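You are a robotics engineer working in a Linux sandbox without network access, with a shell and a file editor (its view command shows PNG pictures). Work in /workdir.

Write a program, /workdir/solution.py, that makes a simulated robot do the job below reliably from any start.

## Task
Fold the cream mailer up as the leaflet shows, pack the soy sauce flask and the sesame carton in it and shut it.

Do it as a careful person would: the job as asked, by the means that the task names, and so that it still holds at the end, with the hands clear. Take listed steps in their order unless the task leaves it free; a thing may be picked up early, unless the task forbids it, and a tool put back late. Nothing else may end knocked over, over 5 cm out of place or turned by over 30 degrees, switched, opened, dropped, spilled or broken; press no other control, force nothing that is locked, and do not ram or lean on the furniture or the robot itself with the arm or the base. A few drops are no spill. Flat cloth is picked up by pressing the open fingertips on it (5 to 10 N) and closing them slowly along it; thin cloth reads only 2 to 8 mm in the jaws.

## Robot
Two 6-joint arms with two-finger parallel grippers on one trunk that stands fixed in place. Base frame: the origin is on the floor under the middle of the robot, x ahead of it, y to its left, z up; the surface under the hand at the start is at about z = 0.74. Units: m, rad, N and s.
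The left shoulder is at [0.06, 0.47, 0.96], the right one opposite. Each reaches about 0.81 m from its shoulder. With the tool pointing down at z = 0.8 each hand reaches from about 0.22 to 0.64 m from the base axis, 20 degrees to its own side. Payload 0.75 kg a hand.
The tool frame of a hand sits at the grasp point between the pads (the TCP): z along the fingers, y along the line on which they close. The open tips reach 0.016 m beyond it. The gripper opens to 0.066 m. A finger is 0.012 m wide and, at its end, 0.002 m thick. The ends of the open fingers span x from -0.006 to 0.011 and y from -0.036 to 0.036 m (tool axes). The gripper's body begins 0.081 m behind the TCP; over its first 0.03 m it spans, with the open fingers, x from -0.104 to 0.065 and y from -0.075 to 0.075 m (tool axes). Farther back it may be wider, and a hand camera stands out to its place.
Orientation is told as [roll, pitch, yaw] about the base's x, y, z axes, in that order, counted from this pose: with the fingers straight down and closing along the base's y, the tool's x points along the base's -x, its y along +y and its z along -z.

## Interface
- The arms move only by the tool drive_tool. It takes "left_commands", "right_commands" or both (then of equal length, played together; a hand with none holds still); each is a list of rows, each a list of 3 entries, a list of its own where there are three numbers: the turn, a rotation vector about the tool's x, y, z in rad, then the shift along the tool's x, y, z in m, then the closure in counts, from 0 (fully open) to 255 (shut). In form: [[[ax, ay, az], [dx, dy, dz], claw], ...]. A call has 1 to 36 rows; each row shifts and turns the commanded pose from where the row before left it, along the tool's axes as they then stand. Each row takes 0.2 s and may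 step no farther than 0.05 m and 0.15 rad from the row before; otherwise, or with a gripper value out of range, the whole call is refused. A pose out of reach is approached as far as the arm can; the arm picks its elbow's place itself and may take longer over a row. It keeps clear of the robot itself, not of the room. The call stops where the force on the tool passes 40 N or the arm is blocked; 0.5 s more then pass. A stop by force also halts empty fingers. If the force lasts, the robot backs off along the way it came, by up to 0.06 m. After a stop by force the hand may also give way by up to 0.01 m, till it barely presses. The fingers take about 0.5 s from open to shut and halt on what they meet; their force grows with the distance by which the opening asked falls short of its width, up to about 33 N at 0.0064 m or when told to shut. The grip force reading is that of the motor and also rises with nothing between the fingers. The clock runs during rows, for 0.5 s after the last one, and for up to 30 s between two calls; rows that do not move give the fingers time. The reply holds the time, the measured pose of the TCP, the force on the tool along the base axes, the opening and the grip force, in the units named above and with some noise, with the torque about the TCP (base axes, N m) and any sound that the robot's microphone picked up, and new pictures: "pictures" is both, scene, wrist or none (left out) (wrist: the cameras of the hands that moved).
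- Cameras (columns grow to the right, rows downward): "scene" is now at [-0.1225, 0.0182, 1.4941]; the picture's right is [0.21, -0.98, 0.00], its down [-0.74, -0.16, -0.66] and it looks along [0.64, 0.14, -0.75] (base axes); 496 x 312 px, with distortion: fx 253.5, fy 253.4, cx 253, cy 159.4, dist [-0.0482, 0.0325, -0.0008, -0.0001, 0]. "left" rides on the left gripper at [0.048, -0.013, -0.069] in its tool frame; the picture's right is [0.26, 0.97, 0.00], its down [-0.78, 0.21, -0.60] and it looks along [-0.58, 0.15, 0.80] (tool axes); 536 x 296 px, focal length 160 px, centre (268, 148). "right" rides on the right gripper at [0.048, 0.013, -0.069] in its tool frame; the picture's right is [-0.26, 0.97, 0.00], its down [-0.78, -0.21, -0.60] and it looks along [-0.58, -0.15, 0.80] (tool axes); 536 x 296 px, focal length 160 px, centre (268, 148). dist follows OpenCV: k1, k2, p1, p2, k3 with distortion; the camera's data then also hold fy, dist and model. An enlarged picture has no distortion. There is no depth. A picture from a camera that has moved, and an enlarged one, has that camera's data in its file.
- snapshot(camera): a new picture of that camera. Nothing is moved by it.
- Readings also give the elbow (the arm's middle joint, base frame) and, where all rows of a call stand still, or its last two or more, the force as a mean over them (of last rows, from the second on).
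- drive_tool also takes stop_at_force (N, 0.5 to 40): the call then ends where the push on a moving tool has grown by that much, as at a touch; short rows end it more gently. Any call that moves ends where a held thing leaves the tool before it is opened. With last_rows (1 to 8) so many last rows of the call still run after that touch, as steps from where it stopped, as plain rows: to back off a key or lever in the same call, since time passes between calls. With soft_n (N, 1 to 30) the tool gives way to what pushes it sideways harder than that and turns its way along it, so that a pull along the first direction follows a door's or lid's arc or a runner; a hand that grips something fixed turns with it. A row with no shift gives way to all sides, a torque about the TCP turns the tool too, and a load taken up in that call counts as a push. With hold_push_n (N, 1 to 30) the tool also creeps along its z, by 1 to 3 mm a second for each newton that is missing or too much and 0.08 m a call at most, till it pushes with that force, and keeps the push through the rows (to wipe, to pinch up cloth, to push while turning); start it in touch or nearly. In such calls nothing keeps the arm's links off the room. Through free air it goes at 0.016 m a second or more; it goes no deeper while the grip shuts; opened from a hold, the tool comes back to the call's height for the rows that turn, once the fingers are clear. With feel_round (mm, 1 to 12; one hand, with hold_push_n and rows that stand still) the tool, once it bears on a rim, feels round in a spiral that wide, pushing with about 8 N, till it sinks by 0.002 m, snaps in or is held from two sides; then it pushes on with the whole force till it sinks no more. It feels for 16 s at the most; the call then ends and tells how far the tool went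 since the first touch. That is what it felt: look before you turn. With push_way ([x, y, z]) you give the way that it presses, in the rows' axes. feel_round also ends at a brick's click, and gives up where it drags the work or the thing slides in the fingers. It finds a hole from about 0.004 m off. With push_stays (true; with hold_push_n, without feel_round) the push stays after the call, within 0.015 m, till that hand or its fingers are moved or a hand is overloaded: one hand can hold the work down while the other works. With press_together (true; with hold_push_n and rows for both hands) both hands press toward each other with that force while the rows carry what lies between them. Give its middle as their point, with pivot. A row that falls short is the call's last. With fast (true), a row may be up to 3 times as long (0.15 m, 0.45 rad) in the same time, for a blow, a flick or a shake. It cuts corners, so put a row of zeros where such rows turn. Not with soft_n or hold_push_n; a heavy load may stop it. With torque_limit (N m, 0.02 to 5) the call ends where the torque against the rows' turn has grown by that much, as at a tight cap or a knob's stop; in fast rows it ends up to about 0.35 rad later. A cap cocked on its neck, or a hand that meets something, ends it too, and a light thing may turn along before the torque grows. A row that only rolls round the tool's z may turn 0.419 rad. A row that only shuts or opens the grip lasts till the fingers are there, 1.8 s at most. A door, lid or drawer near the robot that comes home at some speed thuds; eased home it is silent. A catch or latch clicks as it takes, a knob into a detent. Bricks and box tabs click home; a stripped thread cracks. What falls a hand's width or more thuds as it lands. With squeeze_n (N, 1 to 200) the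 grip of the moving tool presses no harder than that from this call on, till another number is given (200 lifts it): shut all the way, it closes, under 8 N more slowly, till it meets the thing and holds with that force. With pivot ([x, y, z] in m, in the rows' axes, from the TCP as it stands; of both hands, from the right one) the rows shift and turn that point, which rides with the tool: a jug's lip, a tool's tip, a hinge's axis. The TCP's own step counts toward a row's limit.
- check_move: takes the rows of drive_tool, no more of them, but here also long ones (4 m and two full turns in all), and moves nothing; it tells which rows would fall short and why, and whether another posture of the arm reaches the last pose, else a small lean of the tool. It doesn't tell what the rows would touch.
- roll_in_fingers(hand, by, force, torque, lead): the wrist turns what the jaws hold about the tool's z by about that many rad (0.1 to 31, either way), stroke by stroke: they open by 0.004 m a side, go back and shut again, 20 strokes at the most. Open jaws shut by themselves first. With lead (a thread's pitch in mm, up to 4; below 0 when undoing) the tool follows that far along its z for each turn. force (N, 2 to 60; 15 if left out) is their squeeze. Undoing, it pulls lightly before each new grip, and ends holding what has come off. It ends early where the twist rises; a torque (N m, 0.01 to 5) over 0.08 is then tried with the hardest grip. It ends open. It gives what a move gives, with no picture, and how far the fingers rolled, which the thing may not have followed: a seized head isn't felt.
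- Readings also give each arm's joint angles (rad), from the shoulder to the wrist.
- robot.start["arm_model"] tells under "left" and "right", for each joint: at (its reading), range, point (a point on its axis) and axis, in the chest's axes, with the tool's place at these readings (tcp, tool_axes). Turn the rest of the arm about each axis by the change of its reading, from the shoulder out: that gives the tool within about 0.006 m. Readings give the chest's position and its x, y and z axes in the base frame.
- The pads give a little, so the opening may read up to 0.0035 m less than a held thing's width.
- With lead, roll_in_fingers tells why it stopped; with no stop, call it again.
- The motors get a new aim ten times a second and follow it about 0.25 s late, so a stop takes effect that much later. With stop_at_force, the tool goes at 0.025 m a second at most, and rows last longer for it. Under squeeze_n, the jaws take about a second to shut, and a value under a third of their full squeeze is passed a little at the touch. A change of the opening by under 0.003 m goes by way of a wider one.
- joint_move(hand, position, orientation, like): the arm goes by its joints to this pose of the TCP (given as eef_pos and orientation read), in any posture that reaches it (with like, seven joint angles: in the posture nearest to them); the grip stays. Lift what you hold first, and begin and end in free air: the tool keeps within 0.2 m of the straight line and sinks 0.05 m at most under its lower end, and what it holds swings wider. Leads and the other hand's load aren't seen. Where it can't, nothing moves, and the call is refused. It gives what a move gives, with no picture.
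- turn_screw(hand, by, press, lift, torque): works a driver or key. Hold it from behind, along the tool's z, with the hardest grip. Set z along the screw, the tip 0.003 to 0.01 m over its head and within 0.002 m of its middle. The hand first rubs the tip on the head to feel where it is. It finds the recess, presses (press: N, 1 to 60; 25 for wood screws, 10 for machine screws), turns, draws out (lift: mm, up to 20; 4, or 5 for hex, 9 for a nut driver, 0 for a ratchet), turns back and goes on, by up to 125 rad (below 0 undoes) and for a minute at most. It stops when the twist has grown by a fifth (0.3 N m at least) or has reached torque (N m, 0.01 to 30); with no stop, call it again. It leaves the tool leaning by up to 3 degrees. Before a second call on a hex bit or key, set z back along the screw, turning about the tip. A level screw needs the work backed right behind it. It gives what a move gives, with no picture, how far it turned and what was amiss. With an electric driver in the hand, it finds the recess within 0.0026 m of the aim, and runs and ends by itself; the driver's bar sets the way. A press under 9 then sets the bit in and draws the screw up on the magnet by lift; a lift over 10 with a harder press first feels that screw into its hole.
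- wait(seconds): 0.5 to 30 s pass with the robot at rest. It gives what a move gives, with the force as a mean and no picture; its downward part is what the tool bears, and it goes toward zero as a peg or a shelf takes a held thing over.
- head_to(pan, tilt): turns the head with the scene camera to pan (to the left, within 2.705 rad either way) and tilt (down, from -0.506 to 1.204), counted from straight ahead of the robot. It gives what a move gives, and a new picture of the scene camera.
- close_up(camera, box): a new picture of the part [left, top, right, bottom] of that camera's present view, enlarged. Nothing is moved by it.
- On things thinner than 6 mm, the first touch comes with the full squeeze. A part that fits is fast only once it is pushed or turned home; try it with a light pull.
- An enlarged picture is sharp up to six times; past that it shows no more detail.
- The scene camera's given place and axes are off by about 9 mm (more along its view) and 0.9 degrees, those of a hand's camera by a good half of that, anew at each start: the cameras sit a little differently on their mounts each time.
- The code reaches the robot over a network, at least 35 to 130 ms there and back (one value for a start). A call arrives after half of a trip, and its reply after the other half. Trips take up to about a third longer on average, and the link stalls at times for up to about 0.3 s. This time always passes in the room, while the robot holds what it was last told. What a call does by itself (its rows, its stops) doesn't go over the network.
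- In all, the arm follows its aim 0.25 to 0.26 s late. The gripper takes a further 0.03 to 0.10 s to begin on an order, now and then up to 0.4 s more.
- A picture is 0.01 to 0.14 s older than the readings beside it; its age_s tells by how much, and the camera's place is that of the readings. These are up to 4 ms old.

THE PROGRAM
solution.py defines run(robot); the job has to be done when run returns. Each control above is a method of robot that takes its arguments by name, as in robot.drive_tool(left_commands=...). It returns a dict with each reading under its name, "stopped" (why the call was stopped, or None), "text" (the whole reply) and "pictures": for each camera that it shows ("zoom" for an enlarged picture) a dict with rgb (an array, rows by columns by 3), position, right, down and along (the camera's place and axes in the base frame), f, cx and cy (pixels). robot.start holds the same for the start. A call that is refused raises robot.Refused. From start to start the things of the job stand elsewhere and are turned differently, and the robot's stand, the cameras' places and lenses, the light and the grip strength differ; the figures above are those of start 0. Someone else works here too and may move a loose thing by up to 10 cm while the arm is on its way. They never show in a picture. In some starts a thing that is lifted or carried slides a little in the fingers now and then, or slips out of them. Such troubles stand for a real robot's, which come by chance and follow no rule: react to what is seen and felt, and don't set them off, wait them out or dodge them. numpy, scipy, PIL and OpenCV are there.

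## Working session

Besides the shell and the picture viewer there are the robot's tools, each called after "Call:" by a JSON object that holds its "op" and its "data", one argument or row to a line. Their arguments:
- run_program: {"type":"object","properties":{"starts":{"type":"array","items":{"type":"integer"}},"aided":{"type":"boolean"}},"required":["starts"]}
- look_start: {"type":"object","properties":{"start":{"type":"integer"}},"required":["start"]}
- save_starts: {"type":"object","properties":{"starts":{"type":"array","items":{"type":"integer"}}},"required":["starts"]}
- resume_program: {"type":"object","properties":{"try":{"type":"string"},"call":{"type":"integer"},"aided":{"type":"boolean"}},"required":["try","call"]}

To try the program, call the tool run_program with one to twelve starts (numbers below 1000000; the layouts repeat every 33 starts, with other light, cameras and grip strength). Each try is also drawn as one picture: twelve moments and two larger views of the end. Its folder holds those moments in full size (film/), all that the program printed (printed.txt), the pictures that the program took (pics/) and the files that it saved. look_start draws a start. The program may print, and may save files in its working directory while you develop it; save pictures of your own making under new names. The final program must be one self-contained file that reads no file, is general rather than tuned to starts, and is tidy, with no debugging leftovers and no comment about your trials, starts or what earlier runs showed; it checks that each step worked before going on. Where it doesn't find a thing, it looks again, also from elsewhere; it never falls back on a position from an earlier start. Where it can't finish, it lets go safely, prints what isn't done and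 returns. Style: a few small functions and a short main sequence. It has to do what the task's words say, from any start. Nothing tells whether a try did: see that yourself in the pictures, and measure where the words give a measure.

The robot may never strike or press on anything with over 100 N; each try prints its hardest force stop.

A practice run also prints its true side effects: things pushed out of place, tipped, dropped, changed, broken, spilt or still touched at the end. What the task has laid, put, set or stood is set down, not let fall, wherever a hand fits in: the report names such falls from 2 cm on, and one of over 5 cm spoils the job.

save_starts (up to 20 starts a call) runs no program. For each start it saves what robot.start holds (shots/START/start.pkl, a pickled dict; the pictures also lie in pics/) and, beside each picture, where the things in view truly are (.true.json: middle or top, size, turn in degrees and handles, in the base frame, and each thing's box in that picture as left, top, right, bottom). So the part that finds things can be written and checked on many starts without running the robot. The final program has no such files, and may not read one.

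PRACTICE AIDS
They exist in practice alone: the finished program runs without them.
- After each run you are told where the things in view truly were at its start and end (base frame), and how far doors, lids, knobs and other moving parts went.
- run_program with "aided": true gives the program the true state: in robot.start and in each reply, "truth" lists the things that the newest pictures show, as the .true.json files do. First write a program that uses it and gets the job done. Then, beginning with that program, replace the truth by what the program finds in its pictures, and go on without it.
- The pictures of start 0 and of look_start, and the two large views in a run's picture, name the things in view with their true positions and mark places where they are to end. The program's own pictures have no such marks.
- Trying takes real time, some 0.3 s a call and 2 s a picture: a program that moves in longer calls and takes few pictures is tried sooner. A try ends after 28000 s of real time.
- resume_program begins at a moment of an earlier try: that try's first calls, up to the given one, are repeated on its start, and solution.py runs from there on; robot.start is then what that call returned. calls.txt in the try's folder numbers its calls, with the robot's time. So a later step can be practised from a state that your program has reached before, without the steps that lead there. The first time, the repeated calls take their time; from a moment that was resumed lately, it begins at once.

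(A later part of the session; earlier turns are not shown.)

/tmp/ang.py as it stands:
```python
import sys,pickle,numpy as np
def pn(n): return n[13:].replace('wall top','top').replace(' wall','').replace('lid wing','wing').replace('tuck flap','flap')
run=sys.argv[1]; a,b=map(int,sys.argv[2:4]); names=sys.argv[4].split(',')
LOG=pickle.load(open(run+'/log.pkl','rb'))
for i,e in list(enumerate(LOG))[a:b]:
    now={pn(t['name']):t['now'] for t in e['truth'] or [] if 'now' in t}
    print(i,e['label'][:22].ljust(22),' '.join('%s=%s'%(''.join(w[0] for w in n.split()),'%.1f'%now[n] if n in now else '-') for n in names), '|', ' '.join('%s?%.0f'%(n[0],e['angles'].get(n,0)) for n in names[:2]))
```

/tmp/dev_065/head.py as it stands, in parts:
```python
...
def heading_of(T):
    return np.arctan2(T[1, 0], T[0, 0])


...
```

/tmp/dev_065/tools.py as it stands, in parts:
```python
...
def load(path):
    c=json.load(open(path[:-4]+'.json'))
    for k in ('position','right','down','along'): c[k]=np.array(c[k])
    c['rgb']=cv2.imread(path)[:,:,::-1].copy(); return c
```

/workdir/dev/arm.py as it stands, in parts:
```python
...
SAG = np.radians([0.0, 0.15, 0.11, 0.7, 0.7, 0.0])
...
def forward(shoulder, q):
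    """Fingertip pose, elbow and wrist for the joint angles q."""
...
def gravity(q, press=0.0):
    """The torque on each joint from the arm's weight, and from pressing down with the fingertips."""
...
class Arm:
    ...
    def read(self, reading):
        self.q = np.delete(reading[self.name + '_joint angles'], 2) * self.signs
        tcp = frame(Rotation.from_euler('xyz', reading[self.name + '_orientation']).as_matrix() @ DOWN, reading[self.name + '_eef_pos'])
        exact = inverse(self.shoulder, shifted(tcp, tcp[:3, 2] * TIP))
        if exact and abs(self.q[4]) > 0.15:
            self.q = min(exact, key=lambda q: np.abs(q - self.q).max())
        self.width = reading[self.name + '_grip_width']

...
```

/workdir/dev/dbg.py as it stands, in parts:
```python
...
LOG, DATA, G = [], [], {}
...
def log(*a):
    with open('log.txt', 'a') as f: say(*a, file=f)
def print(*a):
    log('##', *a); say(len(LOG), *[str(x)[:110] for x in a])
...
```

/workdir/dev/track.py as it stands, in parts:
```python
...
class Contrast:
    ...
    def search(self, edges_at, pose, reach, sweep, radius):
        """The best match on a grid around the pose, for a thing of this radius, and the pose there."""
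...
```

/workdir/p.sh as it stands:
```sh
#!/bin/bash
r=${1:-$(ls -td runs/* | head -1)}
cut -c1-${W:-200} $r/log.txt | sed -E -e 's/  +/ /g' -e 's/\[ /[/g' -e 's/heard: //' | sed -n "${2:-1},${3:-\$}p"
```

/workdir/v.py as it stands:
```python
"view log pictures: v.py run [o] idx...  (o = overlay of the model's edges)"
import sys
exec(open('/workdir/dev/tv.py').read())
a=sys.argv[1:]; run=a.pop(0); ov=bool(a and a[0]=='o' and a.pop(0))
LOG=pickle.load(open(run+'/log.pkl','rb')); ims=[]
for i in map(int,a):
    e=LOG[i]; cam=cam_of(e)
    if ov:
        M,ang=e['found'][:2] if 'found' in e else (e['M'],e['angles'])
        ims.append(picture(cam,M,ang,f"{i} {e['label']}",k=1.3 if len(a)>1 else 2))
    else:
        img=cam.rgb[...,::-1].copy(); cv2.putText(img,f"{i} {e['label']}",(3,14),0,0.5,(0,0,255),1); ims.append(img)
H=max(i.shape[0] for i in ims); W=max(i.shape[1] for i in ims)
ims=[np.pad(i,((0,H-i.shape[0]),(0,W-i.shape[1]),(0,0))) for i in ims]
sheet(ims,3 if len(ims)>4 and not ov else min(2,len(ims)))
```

Call:
{"op": "run_program", "data": {
  "starts": [42,204,7,45,49,36],
  "aided": true
}}

```text
start 42: the program ran to its end; ended at 557 s after 296 calls; force stops 0; side effects: none; picture: runs/068_start42/film.png
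truly, at the start (base frame, m): cream mailer middle [0.471, 0.288, 0.741], turned -64.0 degrees; soy sauce flask middle [0.619, -0.222, 0.759], turned -172.0 degrees; cream mailer inside top [0.474, 0.289, 0.743], turned -64.0 degrees; sesame carton middle [0.533, -0.233, 0.758], turned -179.0 degrees; cream mailer front wall middle [0.388, 0.248, 0.741], turned to 0.0 degrees (shut 90.0, open 0.0); cream mailer right front ear middle [0.441, 0.139, 0.741], turned to -0.0 degrees (shut 90.0, open 0.0); cream mailer right outer wall middle [0.528, 0.169, 0.741], turned to -0.0 degrees (shut 90.0, open 0.0); cream mailer left front ear middle [0.336, 0.357, 0.741], turned to -0.0 degrees (shut 90.0, open 0.0); cream mailer right wall top middle [0.544, 0.136, 0.741], turned to 0.0 degrees (shut 90.0, open 0.0); cream mailer right inner wall middle [0.56, 0.103, 0.741], turned to 0.0 degrees (shut 90.0, open 0.0); cream mailer left outer wall middle [0.414, 0.407, 0.741], turned to -0.0 degrees (shut 90.0, open 0.0); cream mailer back wall middle [0.554, 0.328, 0.741], turned to -0.0 degrees (shut 90.0, open 0.0); cream mailer right back ear middle [0.606, 0.218, 0.741], turned to 0.0 degrees (shut 90.0, open 0.0); cream mailer left wall top middle [0.398, 0.44, 0.741], turned to 0.0 degrees (shut 90.0, open 0.0); cream mailer left back ear middle [0.5, 0.436, 0.741], turned to 0.0 degrees (shut 90.0, open 0.0); cream mailer left inner wall middle [0.382, 0.472, 0.741], turned to 0.0 degrees (shut 90.0, open 0.0)
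truly, at the end (base frame, m): cream mailer middle [0.404, 0.084, 0.741], turned -81.0 degrees; cream mailer left wall top middle [0.389, 0.178, 0.809], turned to 83.8 degrees (shut 90.0, open 0.0); cream mailer left front ear middle [0.354, 0.172, 0.776], turned to 89.5 degrees (shut 90.0, open 0.0); cream mailer left outer wall middle [0.389, 0.181, 0.775], turned to 89.6 degrees (shut 90.0, open 0.0); cream mailer left inner wall middle [0.39, 0.174, 0.776], turned to 95.5 degrees (shut 90.0, open 0.0); cream mailer left lid wing middle [0.392, 0.165, 0.782], turned to 101.2 degrees (shut 90.0, open 0.0); cream mailer lid middle [0.404, 0.084, 0.806], turned to 91.2 degrees (shut 90.0, open 0.0); yellow board middle [0.577, -0.224, 0.744], turned -175.0 degrees
truly, parts that move: cream mailer front wall turns from 90 (shut) to 0 (open) degrees: 0 at the start, -0.3 to 147.3 on the way, 84.5 at the end; cream mailer right front ear turns from 90 (shut) to 0 (open) degrees: -0 at the start, -25.9 to 148.8 on the way, 89.5 at the end; cream mailer right outer wall turns from 90 (shut) to 0 (open) degrees: -0 at the start, -0.4 to 90.5 on the way, 89.6 at the end; cream mailer left front ear turns from 90 (shut) to 0 (open) degrees: -0 at the start, -25.2 to 158.2 on the way, 89.5 at the end; cream mailer right wall top turns from 90 (shut) to 0 (open) degrees: 0 at the start, -0.5 to 96.8 on the way, 90.7 at the end; cream mailer right inner wall turns from 90 (shut) to 0 (open) degrees: 0 at the start, 0 to 110.2 on the way, 88.7 at the end; cream mailer left outer wall turns from 90 (shut) to 0 (open) degrees: -0 at the start, -0 to 90.4 on the way, 89.6 at the end; cream mailer back wall turns from 90 (shut) to 0 (open) degrees: -0 at the start, -0.2 to 148 on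 the way, 91.1 at the end

start 204: the program ran to its end; ended at 585 s after 311 calls; force stops 1, the hardest at 40 N; side effects: none; picture: runs/068_start204/film.png
truly, at the start (base frame, m): cream mailer middle [0.353, 0.266, 0.741], turned -65.0 degrees; soy sauce flask middle [0.357, -0.132, 0.759], turned -113.0 degrees; cream mailer inside top [0.357, 0.268, 0.743], turned -65.0 degrees; sesame carton middle [0.323, -0.212, 0.758], turned -120.0 degrees; yellow board middle [0.338, -0.17, 0.744], turned -116.0 degrees; cream mailer right inner wall middle [0.44, 0.08, 0.741], turned to 0.0 degrees (shut 90.0, open 0.0); cream mailer right front ear middle [0.322, 0.117, 0.741], turned to -0.0 degrees (shut 90.0, open 0.0); cream mailer right wall top middle [0.425, 0.113, 0.741], turned to 0.0 degrees (shut 90.0, open 0.0); cream mailer right outer wall middle [0.409, 0.146, 0.741], turned to -0.0 degrees (shut 90.0, open 0.0); cream mailer front wall middle [0.27, 0.227, 0.741], turned to 0.0 degrees (shut 90.0, open 0.0); cream mailer back wall middle [0.437, 0.305, 0.741], turned to -0.0 degrees (shut 90.0, open 0.0); cream mailer left outer wall middle [0.297, 0.385, 0.741], turned to -0.0 degrees (shut 90.0, open 0.0); cream mailer right back ear middle [0.487, 0.195, 0.741], turned to 0.0 degrees (shut 90.0, open 0.0); cream mailer left front ear middle [0.219, 0.337, 0.741], turned to -0.0 degrees (shut 90.0, open 0.0); cream mailer left back ear middle [0.384, 0.414, 0.741], turned to 0.0 degrees (shut 90.0, open 0.0); cream mailer left wall top middle [0.282, 0.419, 0.741], turned to 0.0 degrees (shut 90.0, open 0.0)
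truly, at the end (base frame, m): cream mailer middle [0.322, 0.103, 0.741], turned -76.0 degrees; soy sauce flask middle [0.324, 0.105, 0.754], turned 13.0 degrees; sesame carton middle [0.327, 0.102, 0.775], turned -166.0 degrees; cream mailer left wall top middle [0.3, 0.195, 0.809], turned to 84.7 degrees (shut 90.0, open 0.0); cream mailer left outer wall middle [0.299, 0.199, 0.775], turned to 89.6 degrees (shut 90.0, open 0.0); cream mailer left inner wall middle [0.301, 0.192, 0.776], turned to 94.7 degrees (shut 90.0, open 0.0); cream mailer left lid wing middle [0.303, 0.186, 0.781], turned to 93.7 degrees (shut 90.0, open 0.0); cream mailer left front ear middle [0.265, 0.187, 0.776], turned to 89.5 degrees (shut 90.0, open 0.0); cream mailer lid middle [0.322, 0.103, 0.806], turned to 91.2 degrees (shut 90.0, open 0.0); yellow board middle [0.338, -0.17, 0.744], turned -116.0 degrees; cream mailer back wall middle [0.379, 0.117, 0.775], turned to 91.1 degrees (shut 90.0, open 0.0); cream mailer tuck flap middle [0.267, 0.09, 0.774], turned to 88.4 degrees (shut 90.0, open 0.0); cream mailer front wall middle [0.262, 0.088, 0.775], turned to 85.1 degrees (shut 90.0, open 0.0)
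truly, parts that move: cream mailer right inner wall turns from 90 (shut) to 0 (open) degrees: 0 at the start, 0 to 109.7 on the way, 86.8 at the end; cream mailer right front ear turns from 90 (shut) to 0 (open) degrees: -0 at the start, -23.5 to 145.2 on the way, 89.5 at the end; cream mailer right wall top turns from 90 (shut) to 0 (open) degrees: 0 at the start, -0.5 to 98.5 on the way, 92.6 at the end; cream mailer right outer wall turns from 90 (shut) to 0 (open) degrees: -0 at the start, -0.5 to 90.4 on the way, 89.6 at the end; cream mailer front wall turns from 90 (shut) to 0 (open) degrees: 0 at the start, 0 to 146.5 on the way, 85.1 at the end; cream mailer back wall turns from 90 (shut) to 0 (open) degrees: -0 at the start, -0 to 146.8 on the way, 91.1 at the end; cream mailer left outer wall turns from 90 (shut) to 0 (open) degrees: -0 at the start, -0 to 90.3 on the way, 89.6 at the end; cream mailer right back ear turns from 90 (shut) to 0 (open) degrees: 0 at the start, -25.3 to 148.8 on the way, 89.5 at the end
11 raise_wall: a move was stopped: stopped in row 6 (left hand): the force on the tool passed its limit at 40 N (

start 7: the program ran to its end; ended at 576 s after 300 calls; force stops 0; side effects: none; picture: runs/068_start7/film.png
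truly, at the start (base frame, m): cream mailer middle [0.321, 0.211, 0.741], turned -107.0 degrees; soy sauce flask middle [0.392, -0.279, 0.759], turned -145.0 degrees; cream mailer inside top [0.325, 0.21, 0.743], turned -107.0 degrees; sesame carton middle [0.32, -0.327, 0.758], turned -152.0 degrees; cream mailer right outer wall middle [0.281, 0.085, 0.741], turned to -0.0 degrees (shut 90.0, open 0.0); cream mailer back wall middle [0.409, 0.184, 0.741], turned to -0.0 degrees (shut 90.0, open 0.0); cream mailer front wall middle [0.233, 0.239, 0.741], turned to 0.0 degrees (shut 90.0, open 0.0); cream mailer right back ear middle [0.372, 0.068, 0.741], turned to 0.0 degrees (shut 90.0, open 0.0); cream mailer right inner wall middle [0.26, 0.016, 0.741], turned to 0.0 degrees (shut 90.0, open 0.0); cream mailer right wall top middle [0.27, 0.05, 0.741], turned to 0.0 degrees (shut 90.0, open 0.0); cream mailer right front ear middle [0.198, 0.123, 0.741], turned to -0.0 degrees (shut 90.0, open 0.0); cream mailer left outer wall middle [0.36, 0.337, 0.741], turned to -0.0 degrees (shut 90.0, open 0.0); cream mailer lid middle [0.496, 0.157, 0.741], turned to -0.0 degrees (shut 90.0, open 0.0); cream mailer left back ear middle [0.444, 0.3, 0.741], turned to 0.0 degrees (shut 90.0, open 0.0); cream mailer right lid wing middle [0.463, 0.05, 0.741], turned to 0.0 degrees (shut 90.0, open 0.0); cream mailer left front ear middle [0.27, 0.354, 0.741], turned to -0.0 degrees (shut 90.0, open 0.0)
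truly, at the end (base frame, m): cream mailer middle [0.334, 0.125, 0.741], turned -74.0 degrees; soy sauce flask middle [0.333, 0.127, 0.754], turned 16.0 degrees; sesame carton middle [0.337, 0.128, 0.775], turned -163.0 degrees; cream mailer left wall top middle [0.307, 0.216, 0.809], turned to 83.3 degrees (shut 90.0, open 0.0); yellow board middle [0.355, -0.3, 0.744], turned -148.0 degrees; cream mailer left outer wall middle [0.306, 0.22, 0.775], turned to 89.6 degrees (shut 90.0, open 0.0); cream mailer left back ear middle [0.338, 0.225, 0.773], turned to 89.5 degrees (shut 90.0, open 0.0); cream mailer left inner wall middle [0.308, 0.213, 0.776], turned to 96.1 degrees (shut 90.0, open 0.0); cream mailer left lid wing middle [0.312, 0.204, 0.782], turned to 101.2 degrees (shut 90.0, open 0.0); cream mailer left front ear middle [0.273, 0.206, 0.776], turned to 89.5 degrees (shut 90.0, open 0.0); cream mailer lid middle [0.334, 0.125, 0.806], turned to 91.2 degrees (shut 90.0, open 0.0); cream mailer back wall middle [0.39, 0.141, 0.775], turned to 91.1 degrees (shut 90.0, open 0.0); cream mailer tuck flap middle [0.279, 0.109, 0.774], turned to 88.3 degrees (shut 90.0, open 0.0); cream mailer front wall middle [0.274, 0.108, 0.775], turned to 84.5 degrees (shut 90.0, open 0.0); teal t-shirt middle [0.637, -0.335, 0.781]
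truly, parts that move: cream mailer right outer wall turns from 90 (shut) to 0 (open) degrees: -0 at the start, -0 to 90.4 on the way, 89.6 at the end; cream mailer back wall turns from 90 (shut) to 0 (open) degrees: -0 at the start, -0 to 147.5 on the way, 91.1 at the end; cream mailer front wall turns from 90 (shut) to 0 (open) degrees: 0 at the start, 0 to 146.3 on the way, 84.5 at the end; cream mailer right back ear turns from 90 (shut) to 0 (open) degrees: 0 at the start, -27.4 to 143.8 on the way, 89.5 at the end; cream mailer right inner wall turns from 90 (shut) to 0 (open) degrees: 0 at the start, -0.3 to 109.5 on the way, 89.5 at the end; cream mailer right wall top turns from 90 (shut) to 0 (open) degrees: 0 at the start, -0.5 to 98.1 on the way, 89.9 at the end; cream mailer right front ear turns from 90 (shut) to 0 (open) degrees: -0 at the start, -23.3 to 146.8 on the way, 89.5 at the end; cream mailer left outer wall turns from 90 (shut) to 0 (open) degrees: -0 at the start, -0 to 90.4 on the way, 89.6 at the end

start 45: the program ran to its end; ended at 639 s after 342 calls; force stops 1, the hardest at 40 N; side effects: none; picture: runs/068_start45/film.png
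truly, at the start (base frame, m): cream mailer middle [0.297, 0.103, 0.741], turned -75.0 degrees; soy sauce flask middle [0.422, -0.269, 0.759], turned -176.0 degrees; cream mailer inside top [0.301, 0.104, 0.743], turned -75.0 degrees; sesame carton middle [0.336, -0.274, 0.758], turned 177.0 degrees; cream mailer back wall middle [0.386, 0.128, 0.741], turned to -0.0 degrees (shut 90.0, open 0.0); yellow board middle [0.38, -0.269, 0.744], turned -179.0 degrees; cream mailer left back ear middle [0.353, 0.245, 0.741], turned to 0.0 degrees (shut 90.0, open 0.0); cream mailer right back ear middle [0.417, 0.011, 0.741], turned to 0.0 degrees (shut 90.0, open 0.0); cream mailer front wall middle [0.208, 0.079, 0.741], turned to 0.0 degrees (shut 90.0, open 0.0); cream mailer left outer wall middle [0.262, 0.231, 0.741], turned to -0.0 degrees (shut 90.0, open 0.0); cream mailer lid middle [0.474, 0.152, 0.741], turned to -0.0 degrees (shut 90.0, open 0.0); cream mailer right outer wall middle [0.332, -0.024, 0.741], turned to -0.0 degrees (shut 90.0, open 0.0); cream mailer left wall top middle [0.252, 0.266, 0.741], turned to 0.0 degrees (shut 90.0, open 0.0); cream mailer right wall top middle [0.342, -0.059, 0.741], turned to 0.0 degrees (shut 90.0, open 0.0); cream mailer left lid wing middle [0.444, 0.26, 0.741], turned to 0.0 degrees (shut 90.0, open 0.0); cream mailer right inner wall middle [0.352, -0.094, 0.741], turned to 0.0 degrees (shut 90.0, open 0.0)
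truly, at the end (base frame, m): cream mailer middle [0.343, 0.11, 0.741], turned -73.0 degrees; soy sauce flask middle [0.346, 0.109, 0.754], turned -164.0 degrees; cream mailer inside top [0.346, 0.111, 0.743], turned -73.0 degrees; sesame carton middle [0.346, 0.114, 0.775], turned 16.0 degrees; cream mailer left wall top middle [0.315, 0.201, 0.809], turned to 85.7 degrees (shut 90.0, open 0.0); cream mailer left outer wall middle [0.314, 0.204, 0.775], turned to 89.6 degrees (shut 90.0, open 0.0); cream mailer left inner wall middle [0.316, 0.198, 0.776], turned to 93.7 degrees (shut 90.0, open 0.0); cream mailer left lid wing middle [0.32, 0.189, 0.782], turned to 101.1 degrees (shut 90.0, open 0.0); cream mailer left front ear middle [0.281, 0.191, 0.776], turned to 89.8 degrees (shut 90.0, open 0.0); yellow board middle [0.38, -0.269, 0.744], turned -179.0 degrees; cream mailer lid middle [0.343, 0.11, 0.806], turned to 91.2 degrees (shut 90.0, open 0.0); cream mailer back wall middle [0.398, 0.127, 0.775], turned to 91.1 degrees (shut 90.0, open 0.0); cream mailer tuck flap middle [0.288, 0.094, 0.774], turned to 88.3 degrees (shut 90.0, open 0.0); teal t-shirt middle [0.637, -0.385, 0.781]; cream mailer front wall middle [0.283, 0.092, 0.775], turned to 83.8 degrees (shut 90.0, open 0.0); washing tub middle [0.645, -0.39, 0.775], turned 0.0 degrees
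truly, parts that move: cream mailer back wall turns from 90 (shut) to 0 (open) degrees: -0 at the start, -0 to 147.2 on the way, 91.1 at the end; cream mailer left back ear turns from 90 (shut) to 0 (open) degrees: 0 at the start, -25.2 to 151.3 on the way, 89.5 at the end; cream mailer right back ear turns from 90 (shut) to 0 (open) degrees: 0 at the start, -26.7 to 143.6 on the way, 89.5 at the end; cream mailer front wall turns from 90 (shut) to 0 (open) degrees: 0 at the start, -0.2 to 147.3 on the way, 83.8 at the end; cream mailer left outer wall turns from 90 (shut) to 0 (open) degrees: -0 at the start, -0 to 90.4 on the way, 89.6 at the end; cream mailer lid turns from 90 (shut) to 0 (open) degrees: -0 at the start, -2.8 to 91.2 on the way, 91.2 at the end; cream mailer right outer wall turns from 90 (shut) to 0 (open) degrees: -0 at the start, -0.6 to 90.4 on the way, 89.7 at the end; cream mailer left wall top turns from 90 (shut) to 0 (open) degrees: 0 at the start, 0 to 98.6 on the way, 85.7 at the end
16 raise_wall: a move was stopped: stopped in row 23 (left hand): the force on the tool passed its limit at 40 N

start 49: the program ran to its end; ended at 560 s after 288 calls; force stops 0; side effects: none; picture: runs/068_start49/film.png
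truly, at the start (base frame, m): cream mailer middle [0.359, 0.13, 0.741], turned -71.0 degrees; soy sauce flask middle [0.403, -0.256, 0.759], turned 170.0 degrees; cream mailer inside top [0.363, 0.131, 0.743], turned -71.0 degrees; sesame carton middle [0.317, -0.24, 0.758], turned 163.0 degrees; cream mailer front wall middle [0.272, 0.099, 0.741], turned to 0.0 degrees (shut 90.0, open 0.0); cream mailer left outer wall middle [0.315, 0.254, 0.741], turned to -0.0 degrees (shut 90.0, open 0.0); cream mailer back wall middle [0.446, 0.16, 0.741], turned to -0.0 degrees (shut 90.0, open 0.0); cream mailer left front ear middle [0.233, 0.214, 0.741], turned to -0.0 degrees (shut 90.0, open 0.0); cream mailer left wall top middle [0.303, 0.289, 0.741], turned to 0.0 degrees (shut 90.0, open 0.0); cream mailer left back ear middle [0.405, 0.274, 0.741], turned to 0.0 degrees (shut 90.0, open 0.0); cream mailer right outer wall middle [0.403, 0.005, 0.741], turned to -0.0 degrees (shut 90.0, open 0.0); cream mailer right front ear middle [0.313, -0.015, 0.741], turned to -0.0 degrees (shut 90.0, open 0.0); cream mailer right back ear middle [0.485, 0.045, 0.741], turned to 0.0 degrees (shut 90.0, open 0.0); cream mailer left inner wall middle [0.291, 0.323, 0.741], turned to 0.0 degrees (shut 90.0, open 0.0); cream mailer right wall top middle [0.415, -0.03, 0.741], turned to 0.0 degrees (shut 90.0, open 0.0); cream mailer lid middle [0.532, 0.19, 0.741], turned to -0.0 degrees (shut 90.0, open 0.0)
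truly, at the end (base frame, m): cream mailer middle [0.326, 0.116, 0.741], turned -76.0 degrees; soy sauce flask middle [0.329, 0.114, 0.754], turned 14.0 degrees; cream mailer inside top [0.33, 0.117, 0.743], turned -76.0 degrees; sesame carton middle [0.331, 0.117, 0.775], turned 15.0 degrees; cream mailer left wall top middle [0.303, 0.208, 0.809], turned to 84.5 degrees (shut 90.0, open 0.0); cream mailer left outer wall middle [0.302, 0.211, 0.775], turned to 89.6 degrees (shut 90.0, open 0.0); cream mailer left inner wall middle [0.304, 0.205, 0.776], turned to 94.9 degrees (shut 90.0, open 0.0); cream mailer left front ear middle [0.268, 0.199, 0.776], turned to 89.5 degrees (shut 90.0, open 0.0); cream mailer left lid wing middle [0.307, 0.196, 0.782], turned to 101.3 degrees (shut 90.0, open 0.0); yellow board middle [0.361, -0.245, 0.744], turned 167.0 degrees; cream mailer lid middle [0.327, 0.116, 0.806], turned to 91.2 degrees (shut 90.0, open 0.0); cream mailer back wall middle [0.383, 0.13, 0.775], turned to 91.1 degrees (shut 90.0, open 0.0); cream mailer tuck flap middle [0.272, 0.102, 0.774], turned to 88.4 degrees (shut 90.0, open 0.0); cream mailer front wall middle [0.267, 0.101, 0.775], turned to 85.2 degrees (shut 90.0, open 0.0)
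truly, parts that move: cream mailer front wall turns from 90 (shut) to 0 (open) degrees: 0 at the start, 0 to 146.7 on the way, 85.2 at the end; cream mailer left outer wall turns from 90 (shut) to 0 (open) degrees: -0 at the start, -0 to 90.3 on the way, 89.6 at the end; cream mailer back wall turns from 90 (shut) to 0 (open) degrees: -0 at the start, -0 to 147 on the way, 91.1 at the end; cream mailer left front ear turns from 90 (shut) to 0 (open) degrees: -0 at the start, -22.5 to 162.9 on the way, 89.5 at the end; cream mailer left wall top turns from 90 (shut) to 0 (open) degrees: 0 at the start, -0.1 to 97.5 on the way, 84.5 at the end; cream mailer left back ear turns from 90 (shut) to 0 (open) degrees: 0 at the start, -24.7 to 150.7 on the way, 89.5 at the end; cream mailer right outer wall turns from 90 (shut) to 0 (open) degrees: -0 at the start, -0.4 to 90.4 on the way, 89.6 at the end; cream mailer right front ear turns from 90 (shut) to 0 (open) degrees: -0 at the start, -24.4 to 145.6 on the way, 89.5 at the end

start 36: the program ran to its end; ended at 548 s after 285 calls; force stops 0; side effects: none; picture: runs/068_start36/film.png
truly, at the start (base frame, m): cream mailer middle [0.301, 0.162, 0.741], turned -101.0 degrees; soy sauce flask middle [0.358, -0.365, 0.759], turned 99.0 degrees; cream mailer inside top [0.305, 0.161, 0.743], turned -101.0 degrees; sesame carton middle [0.346, -0.279, 0.758], turned 92.0 degrees; cream mailer right inner wall middle [0.263, -0.04, 0.741], turned to 0.0 degrees (shut 90.0, open 0.0); cream mailer back wall middle [0.392, 0.144, 0.741], turned to -0.0 degrees (shut 90.0, open 0.0); cream mailer right back ear middle [0.368, 0.026, 0.741], turned to 0.0 degrees (shut 90.0, open 0.0); cream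 mailer right wall top middle [0.27, -0.004, 0.741], turned to 0.0 degrees (shut 90.0, open 0.0); cream mailer right outer wall middle [0.277, 0.032, 0.741], turned to -0.0 degrees (shut 90.0, open 0.0); yellow board middle [0.355, -0.323, 0.744], turned 96.0 degrees; cream mailer lid middle [0.481, 0.128, 0.741], turned to -0.0 degrees (shut 90.0, open 0.0); cream mailer right lid wing middle [0.461, 0.018, 0.741], turned to 0.0 degrees (shut 90.0, open 0.0); cream mailer front wall middle [0.21, 0.179, 0.741], turned to 0.0 degrees (shut 90.0, open 0.0); cream mailer left back ear middle [0.413, 0.264, 0.741], turned to 0.0 degrees (shut 90.0, open 0.0); cream mailer left outer wall middle [0.326, 0.291, 0.741], turned to -0.0 degrees (shut 90.0, open 0.0); cream mailer left lid wing middle [0.502, 0.237, 0.741], turned to 0.0 degrees (shut 90.0, open 0.0)
truly, at the end (base frame, m): cream mailer middle [0.335, 0.115, 0.741], turned -69.0 degrees; soy sauce flask middle [0.336, 0.118, 0.754], turned 21.0 degrees; cream mailer inside top [0.339, 0.116, 0.743], turned -69.0 degrees; sesame carton middle [0.339, 0.117, 0.775], turned 22.0 degrees; yellow board middle [0.355, -0.323, 0.744], turned 96.0 degrees; cream mailer left wall top middle [0.301, 0.204, 0.809], turned to 81.3 degrees (shut 90.0, open 0.0); cream mailer left back ear middle [0.334, 0.216, 0.776], turned to 89.5 degrees (shut 90.0, open 0.0); cream mailer left outer wall middle [0.3, 0.207, 0.775], turned to 89.6 degrees (shut 90.0, open 0.0); cream mailer left inner wall middle [0.303, 0.2, 0.777], turned to 98.0 degrees (shut 90.0, open 0.0); cream mailer left lid wing middle [0.313, 0.194, 0.782], turned to 101.1 degrees (shut 90.0, open 0.0); cream mailer left front ear middle [0.268, 0.191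, 0.776], turned to 89.5 degrees (shut 90.0, open 0.0); cream mailer lid middle [0.342, 0.117, 0.806], turned to 97.1 degrees (shut 90.0, open 0.0); cream mailer back wall middle [0.393, 0.137, 0.775], turned to 85.2 degrees (shut 90.0, open 0.0); cream mailer tuck flap middle [0.286, 0.096, 0.774], turned to 81.7 degrees (shut 90.0, open 0.0); cream mailer front wall middle [0.277, 0.092, 0.775], turned to 84.2 degrees (shut 90.0, open 0.0); teal t-shirt middle [0.637, -0.335, 0.781]
truly, parts that move: cream mailer right inner wall turns from 90 (shut) to 0 (open) degrees: 0 at the start, 0 to 108.3 on the way, 96.4 at the end; cream mailer back wall turns from 90 (shut) to 0 (open) degrees: -0 at the start, -0 to 145.4 on the way, 85.2 at the end; cream mailer right back ear turns from 90 (shut) to 0 (open) degrees: 0 at the start, -21.5 to 144.8 on the way, 89.5 at the end; cream mailer right wall top turns from 90 (shut) to 0 (open) degrees: 0 at the start, -0.4 to 89.9 on the way, 82.9 at the end; cream mailer right outer wall turns from 90 (shut) to 0 (open) degrees: -0 at the start, -0.1 to 90.4 on the way, 89.6 at the end; cream mailer lid turns from 90 (shut) to 0 (open) degrees: -0 at the start, -2.3 to 97.2 on the way, 97.1 at the end; cream mailer right lid wing turns from 90 (shut) to 0 (open) degrees: 0 at the start, 0 to 172 on the way, 103 at the end; cream mailer front wall turns from 90 (shut) to 0 (open) degrees: 0 at the start, -0.2 to 145.6 on the way, 84.2 at the end
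```

```bash
cd /workdir; W=200 ./p.sh runs/068_start36 | tail -15; echo; W=200 ./p.sh runs/068_start49 | tail -14; N="back,lid,flap,front,left wing,right wing"; n=$(grep -c '^[0-9]' runs/068_start36/log.txt); python3 /tmp/ang.py runs/068_start36 $((n-12)) $n "$N";  n=$(grep -c '^[0-9]' runs/068_start49/log.txt); python3 /tmp/ang.py runs/068_start49 $((n-12)) $n "$N"; cat /tmp/k.py | head -20
```

```text
69 LOOK take_lid:1064 429s d=-0,-1,-0.2 t0 | L63,172,179 w64.4 R-16,-148,103 w61.4 fit 0.86 
70 LOOK fold_wings_and_flap:1373 434s d=-1,-0,0.4 t1 | L70,62,130 w1.9 R-16,-148,104 w61.4 fit 0.82 
71 LOOK fold_wings_and_flap:1376 459s d=0,-1,0.5 t0 rw=172 | L65,172,152 w40.7 R66,-50,128 w7.4 fit 0.88 rw?102 
72 LOOK crease_flap:1361 474s d=2,-0,-0.0 t0 fl=64 lw=-7 | L37,157,195 w35.1 R64,-50,127 w7.6 fit 0.80 fl?65 rw?102 
73 LOOK shut_lid:1416 500s d=1,-1,0.0 t0 lw=102 rw=104 | L51,174,158 w50.9 R46,-181,158 w51.8 fit 0.87 li?-1 
74 shut_lid:1417 503s d=1,-1,0.1 t0 | L50,174,158 w50.9 R-33,-132,110 w29.6 
75 LOOK shut_lid:1417 503s d=1,-1,0.1 t0 | L50,174,158 w50.9 R-33,-132,110 w29.6 fit 0.86 
76 shut_lid:1418 506s d=2,-1,-0.1 t0 | L49,174,159 w50.9 R-27,-94,70 w29.6 
77 LOOK shut_lid:1419 506s d=2,-1,-0.0 t0 | L50,174,159 w50.9 R-27,-94,70 w29.6 fit 0.84 
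78 tuck_flap:1407 513s d=2,-1,-0.0 t0 | L71,0,179 w64.0 R-26,-94,70 w29.6 
79 tuck_flap:1410 530s d=-7,6,5.3 t0 fl=92 li=75 | L-45,1,87 w65.9 R-25,-95,68 w30.3 
80 shut_lid:1421 532s d=-8,6,5.3 t0 li=79 | L-50,0,86 w65.9 R-32,-142,102 w30.3 
81 shut_lid:1422 533s d=-9,6,5.6 t0 fl=82 li=97 | L-54,-1,72 w65.4 R-32,-142,102 w30.3 
82 shut_lid:1425 544s d=-11,11,5.3 t0 | L-55,-1,190 w65.8 R-33,-143,103 w30.3 
83 LOOK shut_lid:1428 548s d=-6,-1,0.0 t0 | fit 0.88 li?93 fl?86 f?78 b?90 

71 LOOK fold_wings_and_flap:1373 448s d=-1,0,-0.1 t2 | L69,63,130 w2.0 R-18,-148,103 w60.9 fit 0.94 
72 LOOK fold_wings_and_flap:1376 469s d=-2,0,0.2 t4 rw=172 li=6 | L60,173,151 w40.4 R68,-49,137 w7.2 fit 0.89 rw?102 
73 LOOK crease_flap:1361 483s d=0,0,-0.2 t3 fl=61 lw=-5 | L35,157,196 w34.8 R66,-49,137 w7.1 fit 0.79 fl?61 rw?102 
74 LOOK shut_lid:1416 510s d=-0,0,-0.2 t0 lw=102 rw=104 | L48,178,158 w51.3 R46,-177,156 w51.5 fit 0.82 li?-0 
75 shut_lid:1417 513s d=-0,0,-0.2 t0 li=1 | L47,178,158 w51.3 R-35,-131,111 w29.9 
76 LOOK shut_lid:1417 513s d=1,0,-0.2 t0 | L49,178,158 w51.3 R-34,-131,111 w29.9 fit 0.81 f?99 
77 shut_lid:1418 517s d=1,0,-0.1 t0 rt=94 ri=87 | L48,178,158 w51.3 R-35,-87,70 w29.9 
78 LOOK shut_lid:1419 517s d=1,0,-0.1 t0 | L48,178,158 w51.3 R-35,-87,70 w29.9 fit 0.71 f?99 rt?83 ri?97 
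79 tuck_flap:1407 524s d=1,0,-0.1 t0 | L71,1,179 w63.5 R-34,-87,70 w30.1 
80 tuck_flap:1410 541s d=2,1,0.0 t0 fl=101 li=67 | L-43,0,88 w65.8 R-34,-87,70 w30.0 
81 shut_lid:1421 543s d=-1,-0,0.5 t0 li=72 | L-50,-1,87 w65.8 R-35,-139,103 w29.9 
82 shut_lid:1422 545s d=-1,-0,0.4 t0 fl=88 li=91 | L-55,0,71 w66.0 R-36,-140,103 w29.9 
83 shut_lid:1425 555s d=-4,5,0.7 t0 | L-56,1,188 w65.8 R-37,-139,105 w29.9 
84 LOOK shut_lid:1428 560s d=1,0,0.0 t0 b=91 | fit 1.16 li?93 f?98 
72 LOOK crease_flap:1361  b=85.3 l=3.3 f=64.5 f=84.4 lw=-6.6 rw=172.0 | b?86 l?2
73 LOOK shut_lid:1416     b=- l=- f=- f=- lw=101.7 rw=103.6 | b?86 l?-1
74 shut_lid:1417          b=- l=- f=- f=84.3 lw=101.7 rw=103.6 | b?86 l?-1
75 LOOK shut_lid:1417     b=- l=- f=- f=84.3 lw=101.7 rw=103.6 | b?86 l?-1
76 shut_lid:1418          b=85.3 l=0.8 f=- f=84.3 lw=101.6 rw=103.5 | b?86 l?-1
77 LOOK shut_lid:1419     b=85.3 l=0.8 f=- f=84.3 lw=101.6 rw=103.5 | b?86 l?-1
78 tuck_flap:1407         b=85.3 l=1.9 f=64.2 f=84.3 lw=101.6 rw=103.5 | b?86 l?-1
79 tuck_flap:1410         b=- l=74.7 f=92.1 f=84.3 lw=101.1 rw=103.0 | b?86 l?-1
80 shut_lid:1421          b=- l=78.7 f=92.1 f=84.3 lw=101.1 rw=103.0 | b?86 l?-1
81 shut_lid:1422          b=- l=97.2 f=81.7 f=84.3 lw=101.1 rw=103.0 | b?86 l?-1
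82 shut_lid:1425          b=- l=97.1 f=81.7 f=84.2 lw=101.1 rw=103.0 | b?90 l?91
83 LOOK shut_lid:1428     b=85.2 l=97.1 f=81.7 f=84.2 lw=101.1 rw=- | b?90 l?93
73 LOOK crease_flap:1361  b=85.3 l=6.7 f=60.7 f=85.1 lw=-4.7 rw=172.0 | b?86 l?4
74 LOOK shut_lid:1416     b=- l=- f=60.4 f=- lw=101.7 rw=103.6 | b?86 l?-0
75 shut_lid:1417          b=- l=1.2 f=- f=85.1 lw=101.7 rw=103.6 | b?86 l?-0
76 LOOK shut_lid:1417     b=- l=1.2 f=- f=85.1 lw=101.7 rw=103.6 | b?86 l?-1
77 shut_lid:1418          b=85.2 l=1.2 f=- f=85.1 lw=101.6 rw=103.5 | b?86 l?-1
78 LOOK shut_lid:1419     b=85.2 l=1.2 f=- f=85.1 lw=101.6 rw=103.5 | b?86 l?-1
79 tuck_flap:1407         b=85.2 l=1.7 f=60.3 f=85.1 lw=101.6 rw=103.5 | b?86 l?-1
80 tuck_flap:1410         b=- l=66.8 f=100.9 f=85.2 lw=101.3 rw=106.0 | b?86 l?-1
81 shut_lid:1421          b=- l=72.0 f=99.9 f=85.2 lw=101.3 rw=103.3 | b?86 l?-1
82 shut_lid:1422          b=- l=91.2 f=88.3 f=85.2 lw=101.3 rw=103.3 | b?86 l?-1
83 shut_lid:1425          b=- l=91.2 f=88.4 f=85.2 lw=101.3 rw=103.2 | b?90 l?91
84 LOOK shut_lid:1428     b=91.1 l=91.2 f=88.4 f=85.2 lw=101.3 rw=- | b?90 l?93
import sys
exec(open('/workdir/dev/tv.py').read())
ims=[]
for r in sys.argv[1:]:
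    L=pickle.load(open(r+'/log.pkl','rb'))
    for e in ([e for e in L if 'LOOK shut_lid' in e['label']][0], L[-1]):
        img=cv2.resize(cam_of(e).rgb[...,::-1],(372,234)); cv2.putText(img,r[9:],(3,14),0,0.5,(0,0,255),1); ims.append(img)
sheet(ims[::2]+ims[1::2],len(ims)//2)
```

```bash
cd /workdir; python3 /tmp/k.py runs/068_start36 runs/068_start42 runs/068_start49
```

```text
(no output)
```

View /tmp/a.png

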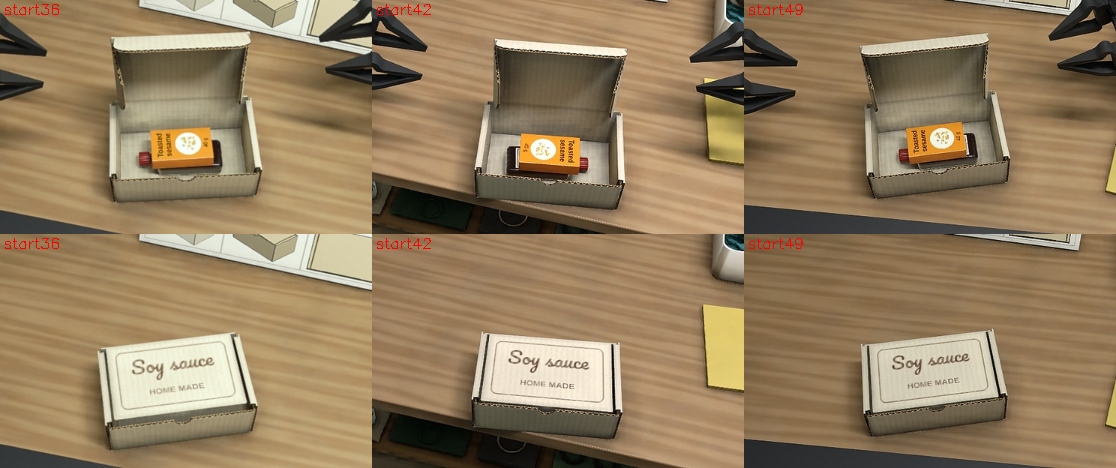

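```bash
cd /workdir; cat > /tmp/pin.py <<'E'
import sys,pickle,glob,re
exec(open('/workdir/dev/tv.py').read())
for run in sorted(glob.glob('runs/06[2-9]*')+glob.glob('runs/07*')):
    try: LOG=pickle.load(open(run+'/log.pkl','rb')); D=pickle.load(open(run+'/data.pkl','rb'))
    except Exception: continue
    lines={int(l.split()[0]):l for l in open(run+'/log.txt') if l[0].isdigit()}
    ii=[i for i,e in enumerate(LOG) if 'LOOK shut_lid' in e['label'] and abs((np.linalg.inv(e['M'])@e['hands'][1][0])[2,3]-0.07)<0.01]
    if not ii: continue
    i=ii[0]; e=LOG[i]; p=(np.linalg.inv(e['M'])@e['hands'][1][0])[:3,3]*1000
    t=float(re.search(r' (\d+)s',lines[i])[1]); F=[d[3] for d in D if d[0]=='right' and d[-1]<=t+0.6][-1]
    d=np.linalg.inv(e['M'])@LOG[-1]['M']
    ds=[re.search(r'd=(\S+)',lines[j]) for j in range(i+1,min(i+6,len(LOG)))]
    print(run[5:].ljust(14),'pin',p.round(),'F',F.round(),'end shift',(1000*d[:2,3]).round(),'%.1f'%np.degrees(heading_of(d)),[m[1] for m in ds[1:4] if m],'M',e['M'][:2,3].round(2)*100,'%.0f'%np.degrees(heading_of(e['M'])))
E
python3 /tmp/pin.py | tr -d "'" | sed 's/\. / /g; s/\.]/]/g; s/  */ /g'
```

```text
062_start0 pin [-33 -87 70] F [-4 -6 18] end shift [-7 3] 0.2 [0,0,0.1, 0,1,0.4, -4,-2,0.4] M [36 11] 14
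062_start15 pin [-34 -89 71] F [-4 -2 16] end shift [-7 3] 0.1 [1,0,0.2, 0,1,0.9, -3,-1,0.2] M [35 12] 15
062_start18 pin [-25 -88 70] F [-3 -2 16] end shift [-8 3] 0.9 [0,-1,0.1, -1,0,1.3, -4,-2,1.4] M [32 14] 6
062_start46 pin [-18 -93 73] F [-2 -3 18] end shift [-9 6] 0.7 [-1,-1,0.3, -2,1,0.9, -2,1,1.2] M [36 12] 13
062_start9 pin [-33 -88 70] F [-4 -5 19] end shift [-9 4] 0.6 [-1,-1,0.1, -3,1,1.3, -6,-1,0.8] M [42 9] 11
063_start102 pin [-31 -89 69] F [-2 -1 16] end shift [-7 3] -0.4 [2,-1,-0.2, 1,-0,0.2, -3,-4,-0.1] M [35 12] 17
063_start137 pin [-26 -87 70] F [-3 -4 17] end shift [-3 3] -0.2 [1,-0,0.2, 1,-0,0.2, -1,-1,-0.1] M [34 10] 12
063_start170 pin [-34 -88 70] F [-3 -3 18] end shift [-6 3] 0.0 [0,-1,0.1, 1,-1,-0.3, -3,-2,0.1] M [36 12] 15
063_start238 pin [-32 -88 71] F [-5 -6 19] end shift [-4 4] 0.3 [1,-1,-0.2, 1,-0,0.3, -2,-2,0.4] M [36 12] 16
063_start272 pin [-33 -87 69] F [-6 -4 18] end shift [-3 -0] 0.0 [1,0,0.1, 1,0,0.2, -1,-2,-0.2] M [36 12] 15
063_start34 pin [-34 -87 68] F [-2 -2 15] end shift [-6 4] 1.1 [0,-0,0.2, -2,1,1.6, -2,0,1.2] M [35 12] 15
063_start68 pin [-28 -93 72] F [-3 -6 17] end shift [-6 7] 1.2 [1,0,0.1, -1,2,1.2, -2,3,1.0] M [35 12] 13
065_start1000 pin [-33 -87 71] F [-2 -1 15] end shift [-3 2] -0.5 [] M [35 11] 12
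065_start1001 pin [-23 -91 71] F [-2 -2 16] end shift [-8 4] 1.2 [] M [35 11] 12
065_start1002 pin [-33 -87 70] F [-3 -3 15] end shift [-7 4] 1.1 [] M [34 10] 15
065_start1004 pin [-32 -87 71] F [-6 -6 19] end shift [-5 2] 0.3 [] M [35 12] 12
065_start1006 pin [-22 -87 70] F [-3 -4 16] end shift [-5 3] -0.1 [] M [35 12] 14
065_start1007 pin [-19 -94 71] F [-2 -4 18] end shift [-5 8] 1.6 [] M [35 12] 16
065_start1009 pin [-33 -89 71] F [-4 -6 18] end shift [-7 5] 2.2 [] M [35 12] 14
065_start1027 pin [-27 -92 72] F [-2 -3 17] end shift [-8 8] 2.3 [] M [35 12] 13
066_start204 pin [-34 -88 71] F [-1 -4 18] end shift [-7 3] 0.8 [2,-1,0.3, -0,-0,1.1, -4,-2,1.1] M [35 12] 11
066_start238 pin [-34 -88 70] F [-3 -4 16] end shift [-19 -22] -4.1 [2,-0,-0.5, 2,-0,-0.2, 1,-1,0.1] M [37 13] -4
067_start42 pin [-34 -87 71] F [-3 -6 19] end shift [ 31 -59] -35.5 [45,-51,-35.5, 42,-52,-34.8, 42,-52,-35.0] M [41 8] 12
067_start51 pin [-36 -88 70] F [-4 -4 16] end shift [-7 2] 0.8 [-3,1,1.6, -5,-2,0.6, -5,-2,0.6] M [32 15] 12
067_start7 pin [-33 -89 71] F [-5 -4 17] end shift [-105 -29] -12.2 [-3,2,2.5, -32,2,11.7, -36,3,10.8] M [36 11] 17
068_start204 pin [-35 -89 70] F [-2 -2 17] end shift [-3 4] 0.2 [2,-1,0.2, -1,-2,0.3, -1,-1,0.6] M [36 12] 14
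068_start36 pin [-27 -94 70] F [ 0 -3 16] end shift [-5 12] 5.4 [-7,6,5.3, -8,6,5.3, -9,6,5.6] M [35 12] 15
068_start42 pin [-33 -88 70] F [-7 -6 21] end shift [-6 2] 0.1 [-0,-0,-0.3, -4,-3,0.3, -4,-3,0.3] M [41 8] 9
068_start45 pin [-27 -95 71] F [-4 -6 19] end shift [-6 7] 1.8 [-2,4,2.7, -3,3,2.4, -4,3,2.2] M [35 11] 15
068_start49 pin [-35 -87 70] F [-4 -6 17] end shift [-4 5] 0.5 [2,1,0.0, -1,-0,0.5, -1,-0,0.4] M [35 12] 13
068_start7 pin [-33 -87 69] F [-4 -4 19] end shift [-4 2] 0.1 [2,-0,0.0, -1,-2,0.1, -1,-2,0.3] M [36 12] 16
```

```bash
cd /workdir; cat > /tmp/pin2.py <<'E'
import sys,pickle,glob,re
exec(open('/workdir/dev/tv.py').read())
for run in sys.argv[1:]:
    LOG=pickle.load(open(run+'/log.pkl','rb')); D=pickle.load(open(run+'/data.pkl','rb'))
    lines={int(l.split()[0]):l for l in open(run+'/log.txt') if l[0].isdigit()}
    i=[i for i,e in enumerate(LOG) if 'LOOK shut_lid' in e['label'] and abs((np.linalg.inv(e['M'])@e['hands'][1][0])[2,3]-0.07)<0.01][0]
    e=LOG[i]; inv=np.linalg.inv(e['M']); p=(inv@e['hands'][1][0])[:3,3]*1000
    t=float(re.search(r' (\d+)s',lines[i])[1]); R=[d for d in D if d[0]=='right']; k=max(j for j,d in enumerate(R) if d[-1]<=t+0.6)
    sh=np.array((0.06,-.47,.96)); P=lambda q:(inv@forward(sh,q)[0])[:3,3]*1000; o=p-P(R[k][2]); print(run)
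    for d in R[k-2:k+1]+[R[k+6],R[k+14]]:
        print('  %.0f'%d[-1],'aim',(P(d[1]-d[6]+SAG*gravity(d[2],d[5]))+o).round(),'at',(P(d[2])+o).round(),'F',(inv[:3,:3]@d[3]).round(),'dq',np.degrees(d[2]-(d[1]-d[6]+SAG*gravity(d[2],d[5]))).round(1),'lead',np.degrees(d[6]).round(1))
E
python3 /tmp/pin2.py runs/068_start36 runs/068_start45 runs/065_start1007 runs/068_start49 runs/068_start7| sed 's/\. / /g; s/\.]/]/g; s/  */ /g'; python3 v.py runs/068_start36 77 79 81; cp /tmp/a.png /tmp/b.png;  python3 v.py runs/068_start49 78 80; python3 -c "
import cv2,numpy as np
a,b=cv2.imread('/tmp/a.png'),cv2.imread('/tmp/b.png'); cv2.imwrite('/tmp/a.png',np.vstack([b[:312],a[:312]]))"
```

```text
runs/068_start36
 503 aim [ -33 -132 112] at [ -34 -132 111] F [ 6 1 -4] dq [-0 0.2 -0.1 -0 0.2 -0.1] lead [ 0.1 -0.8 0.5 0.2 -0.2 -0.3]
 505 aim [-33 -92 71] at [-32 -92 71] F [-1 -1 2] dq [-0 0.2 -0.2 0.1 0.1 -0.4] lead [ 0.1 0.8 -0.5 0.2 -0.2 -0.3]
 506 aim [-32 -92 71] at [-27 -94 70] F [-1 -3 16] dq [-0.3 0.1 -0.4 -0.3 -0.7 0.2] lead [ 0.1 0.8 -0.5 0.2 -0.2 -0.3]
 518 aim [-32 -92 71] at [-25 -95 68] F [ 0 -1 15] dq [-0.5 0.4 -0.5 -0 -0.8 0.4] lead [ 0.1 0.8 -0.5 0.2 -0.2 -0.3]
 527 aim [-32 -92 71] at [-25 -95 68] F [-0 -0 15] dq [-0.4 0.4 -0.5 0.1 -0.9 0.4] lead [ 0.1 0.8 -0.5 0.2 -0.2 -0.3]
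runs/068_start45
 590 aim [ -32 -132 111] at [ -34 -132 110] F [ 7 2 -5] dq [-0 0.2 0.2 0.5 0.5 -0.7] lead [ 0.1 -0.8 0.5 0.2 -0.2 -0.3]
 593 aim [-33 -92 71] at [-33 -92 72] F [-4 -4 4] dq [-0 -0.1 0.1 0.4 0.1 -0.6] lead [ 0.1 0.8 -0.5 0.2 -0.2 -0.3]
 594 aim [-33 -92 72] at [-27 -95 71] F [-6 -5 19] dq [-0.4 0.2 -0.3 0.2 -0.5 -0.1] lead [ 0.1 0.8 -0.5 0.2 -0.2 -0.3]
 607 aim [-33 -92 72] at [-26 -95 71] F [-2 -3 18] dq [-0.4 0.3 -0.6 -0 -0.5 0.3] lead [ 0.1 0.8 -0.5 0.2 -0.2 -0.3]
 618 aim [-33 -92 72] at [-25 -95 70] F [-1 -3 17] dq [-0.5 0.4 -0.6 0.2 -0.5 0.6] lead [ 0.1 0.8 -0.5 0.2 -0.2 -0.3]
runs/065_start1007
 500 aim [ 48 -175 159] at [ 49 -177 158] F [ 9 3 -3] dq [-0.2 0.1 0.1 0.1 0.2 -0.2] lead [-0.1 -0.8 0.5 -0.2 0.2 -0.3]
 505 aim [-26 -92 71] at [-25 -91 72] F [-5 -3 5] dq [ 0 0 0 0.7 0.1 -0.5] lead [ 0.1 0.8 -0.5 0.2 -0.2 -0.3]
 506 aim [-25 -91 72] at [-19 -94 71] F [-3 -3 18] dq [-0.4 0.2 -0.4 0.2 -0.5 0 ] lead [ 0.1 0.8 -0.5 0.2 -0.2 -0.3]
 521 aim [-25 -91 72] at [-19 -94 69] F [-0 -1 16] dq [-0.4 0.5 -0.4 0.5 -0.7 -0 ] lead [ 0.1 0.8 -0.5 0.2 -0.2 -0.3]
 530 aim [-25 -91 72] at [-18 -94 69] F [-1 -2 16] dq [-0.4 0.5 -0.4 0.5 -0.8 0.2] lead [ 0.1 0.8 -0.5 0.2 -0.2 -0.3]
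runs/068_start49
 513 aim [ -30 -132 111] at [ -33 -132 111] F [ 6 4 -4] dq [ 0.2 -0.2 0.4 0.3 0 -0.2] lead [ 0.1 -0.8 0.5 0.2 -0.2 -0.3]
 516 aim [-33 -92 71] at [-34 -90 72] F [-4 -2 4] dq [ 0.2 -0 -0.1 0.3 0.1 -0 ] lead [ 0.1 0.8 -0.5 0.2 0.2 -0.3]
 517 aim [-34 -90 72] at [-35 -87 70] F [-5 -5 17] dq [ 0.4 0.4 -0.4 0.1 -0.4 0.1] lead [ 0.1 0.8 -0.5 0.2 0.2 -0.3]
 530 aim [-34 -90 72] at [-34 -87 70] F [-4 -4 17] dq [ 0.4 0.5 -0.5 0.1 -0.4 0.2] lead [ 0.1 0.8 -0.5 0.2 0.2 -0.3]
 539 aim [-34 -90 72] at [-34 -87 70] F [-4 -3 17] dq [ 0.4 0.5 -0.6 0.1 -0.4 0.2] lead [ 0.1 0.8 -0.5 0.2 0.2 -0.3]
runs/068_start7
 529 aim [ -34 -133 111] at [ -34 -132 110] F [ 6 1 -4] dq [-0 0.4 -0.2 0.3 0.4 -0.3] lead [ 0.1 -0.8 0.5 0.2 -0.2 -0.3]
 532 aim [-33 -92 71] at [-33 -90 71] F [-5 -3 3] dq [ 0.2 0.2 -0 0.7 0 -0.5] lead [ 0.1 0.8 -0.5 0.2 -0.2 -0.3]
 533 aim [-33 -90 71] at [-33 -87 69] F [-5 -3 19] dq [ 0.4 0.4 -0.4 0.2 -0.6 0.1] lead [ 0.1 0.8 -0.5 0.2 -0.2 -0.3]
 546 aim [-33 -90 71] at [-32 -87 69] F [-3 -2 17] dq [ 0.4 0.4 -0.5 0.3 -0.7 0.1] lead [ 0.1 0.8 -0.5 0.2 -0.2 -0.3]
 556 aim [-33 -90 71] at [-32 -87 69] F [-2 -3 18] dq [ 0.4 0.4 -0.4 0.5 -0.6 0 ] lead [ 0.1 0.8 -0.5 0.2 -0.2 -0.3]
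```

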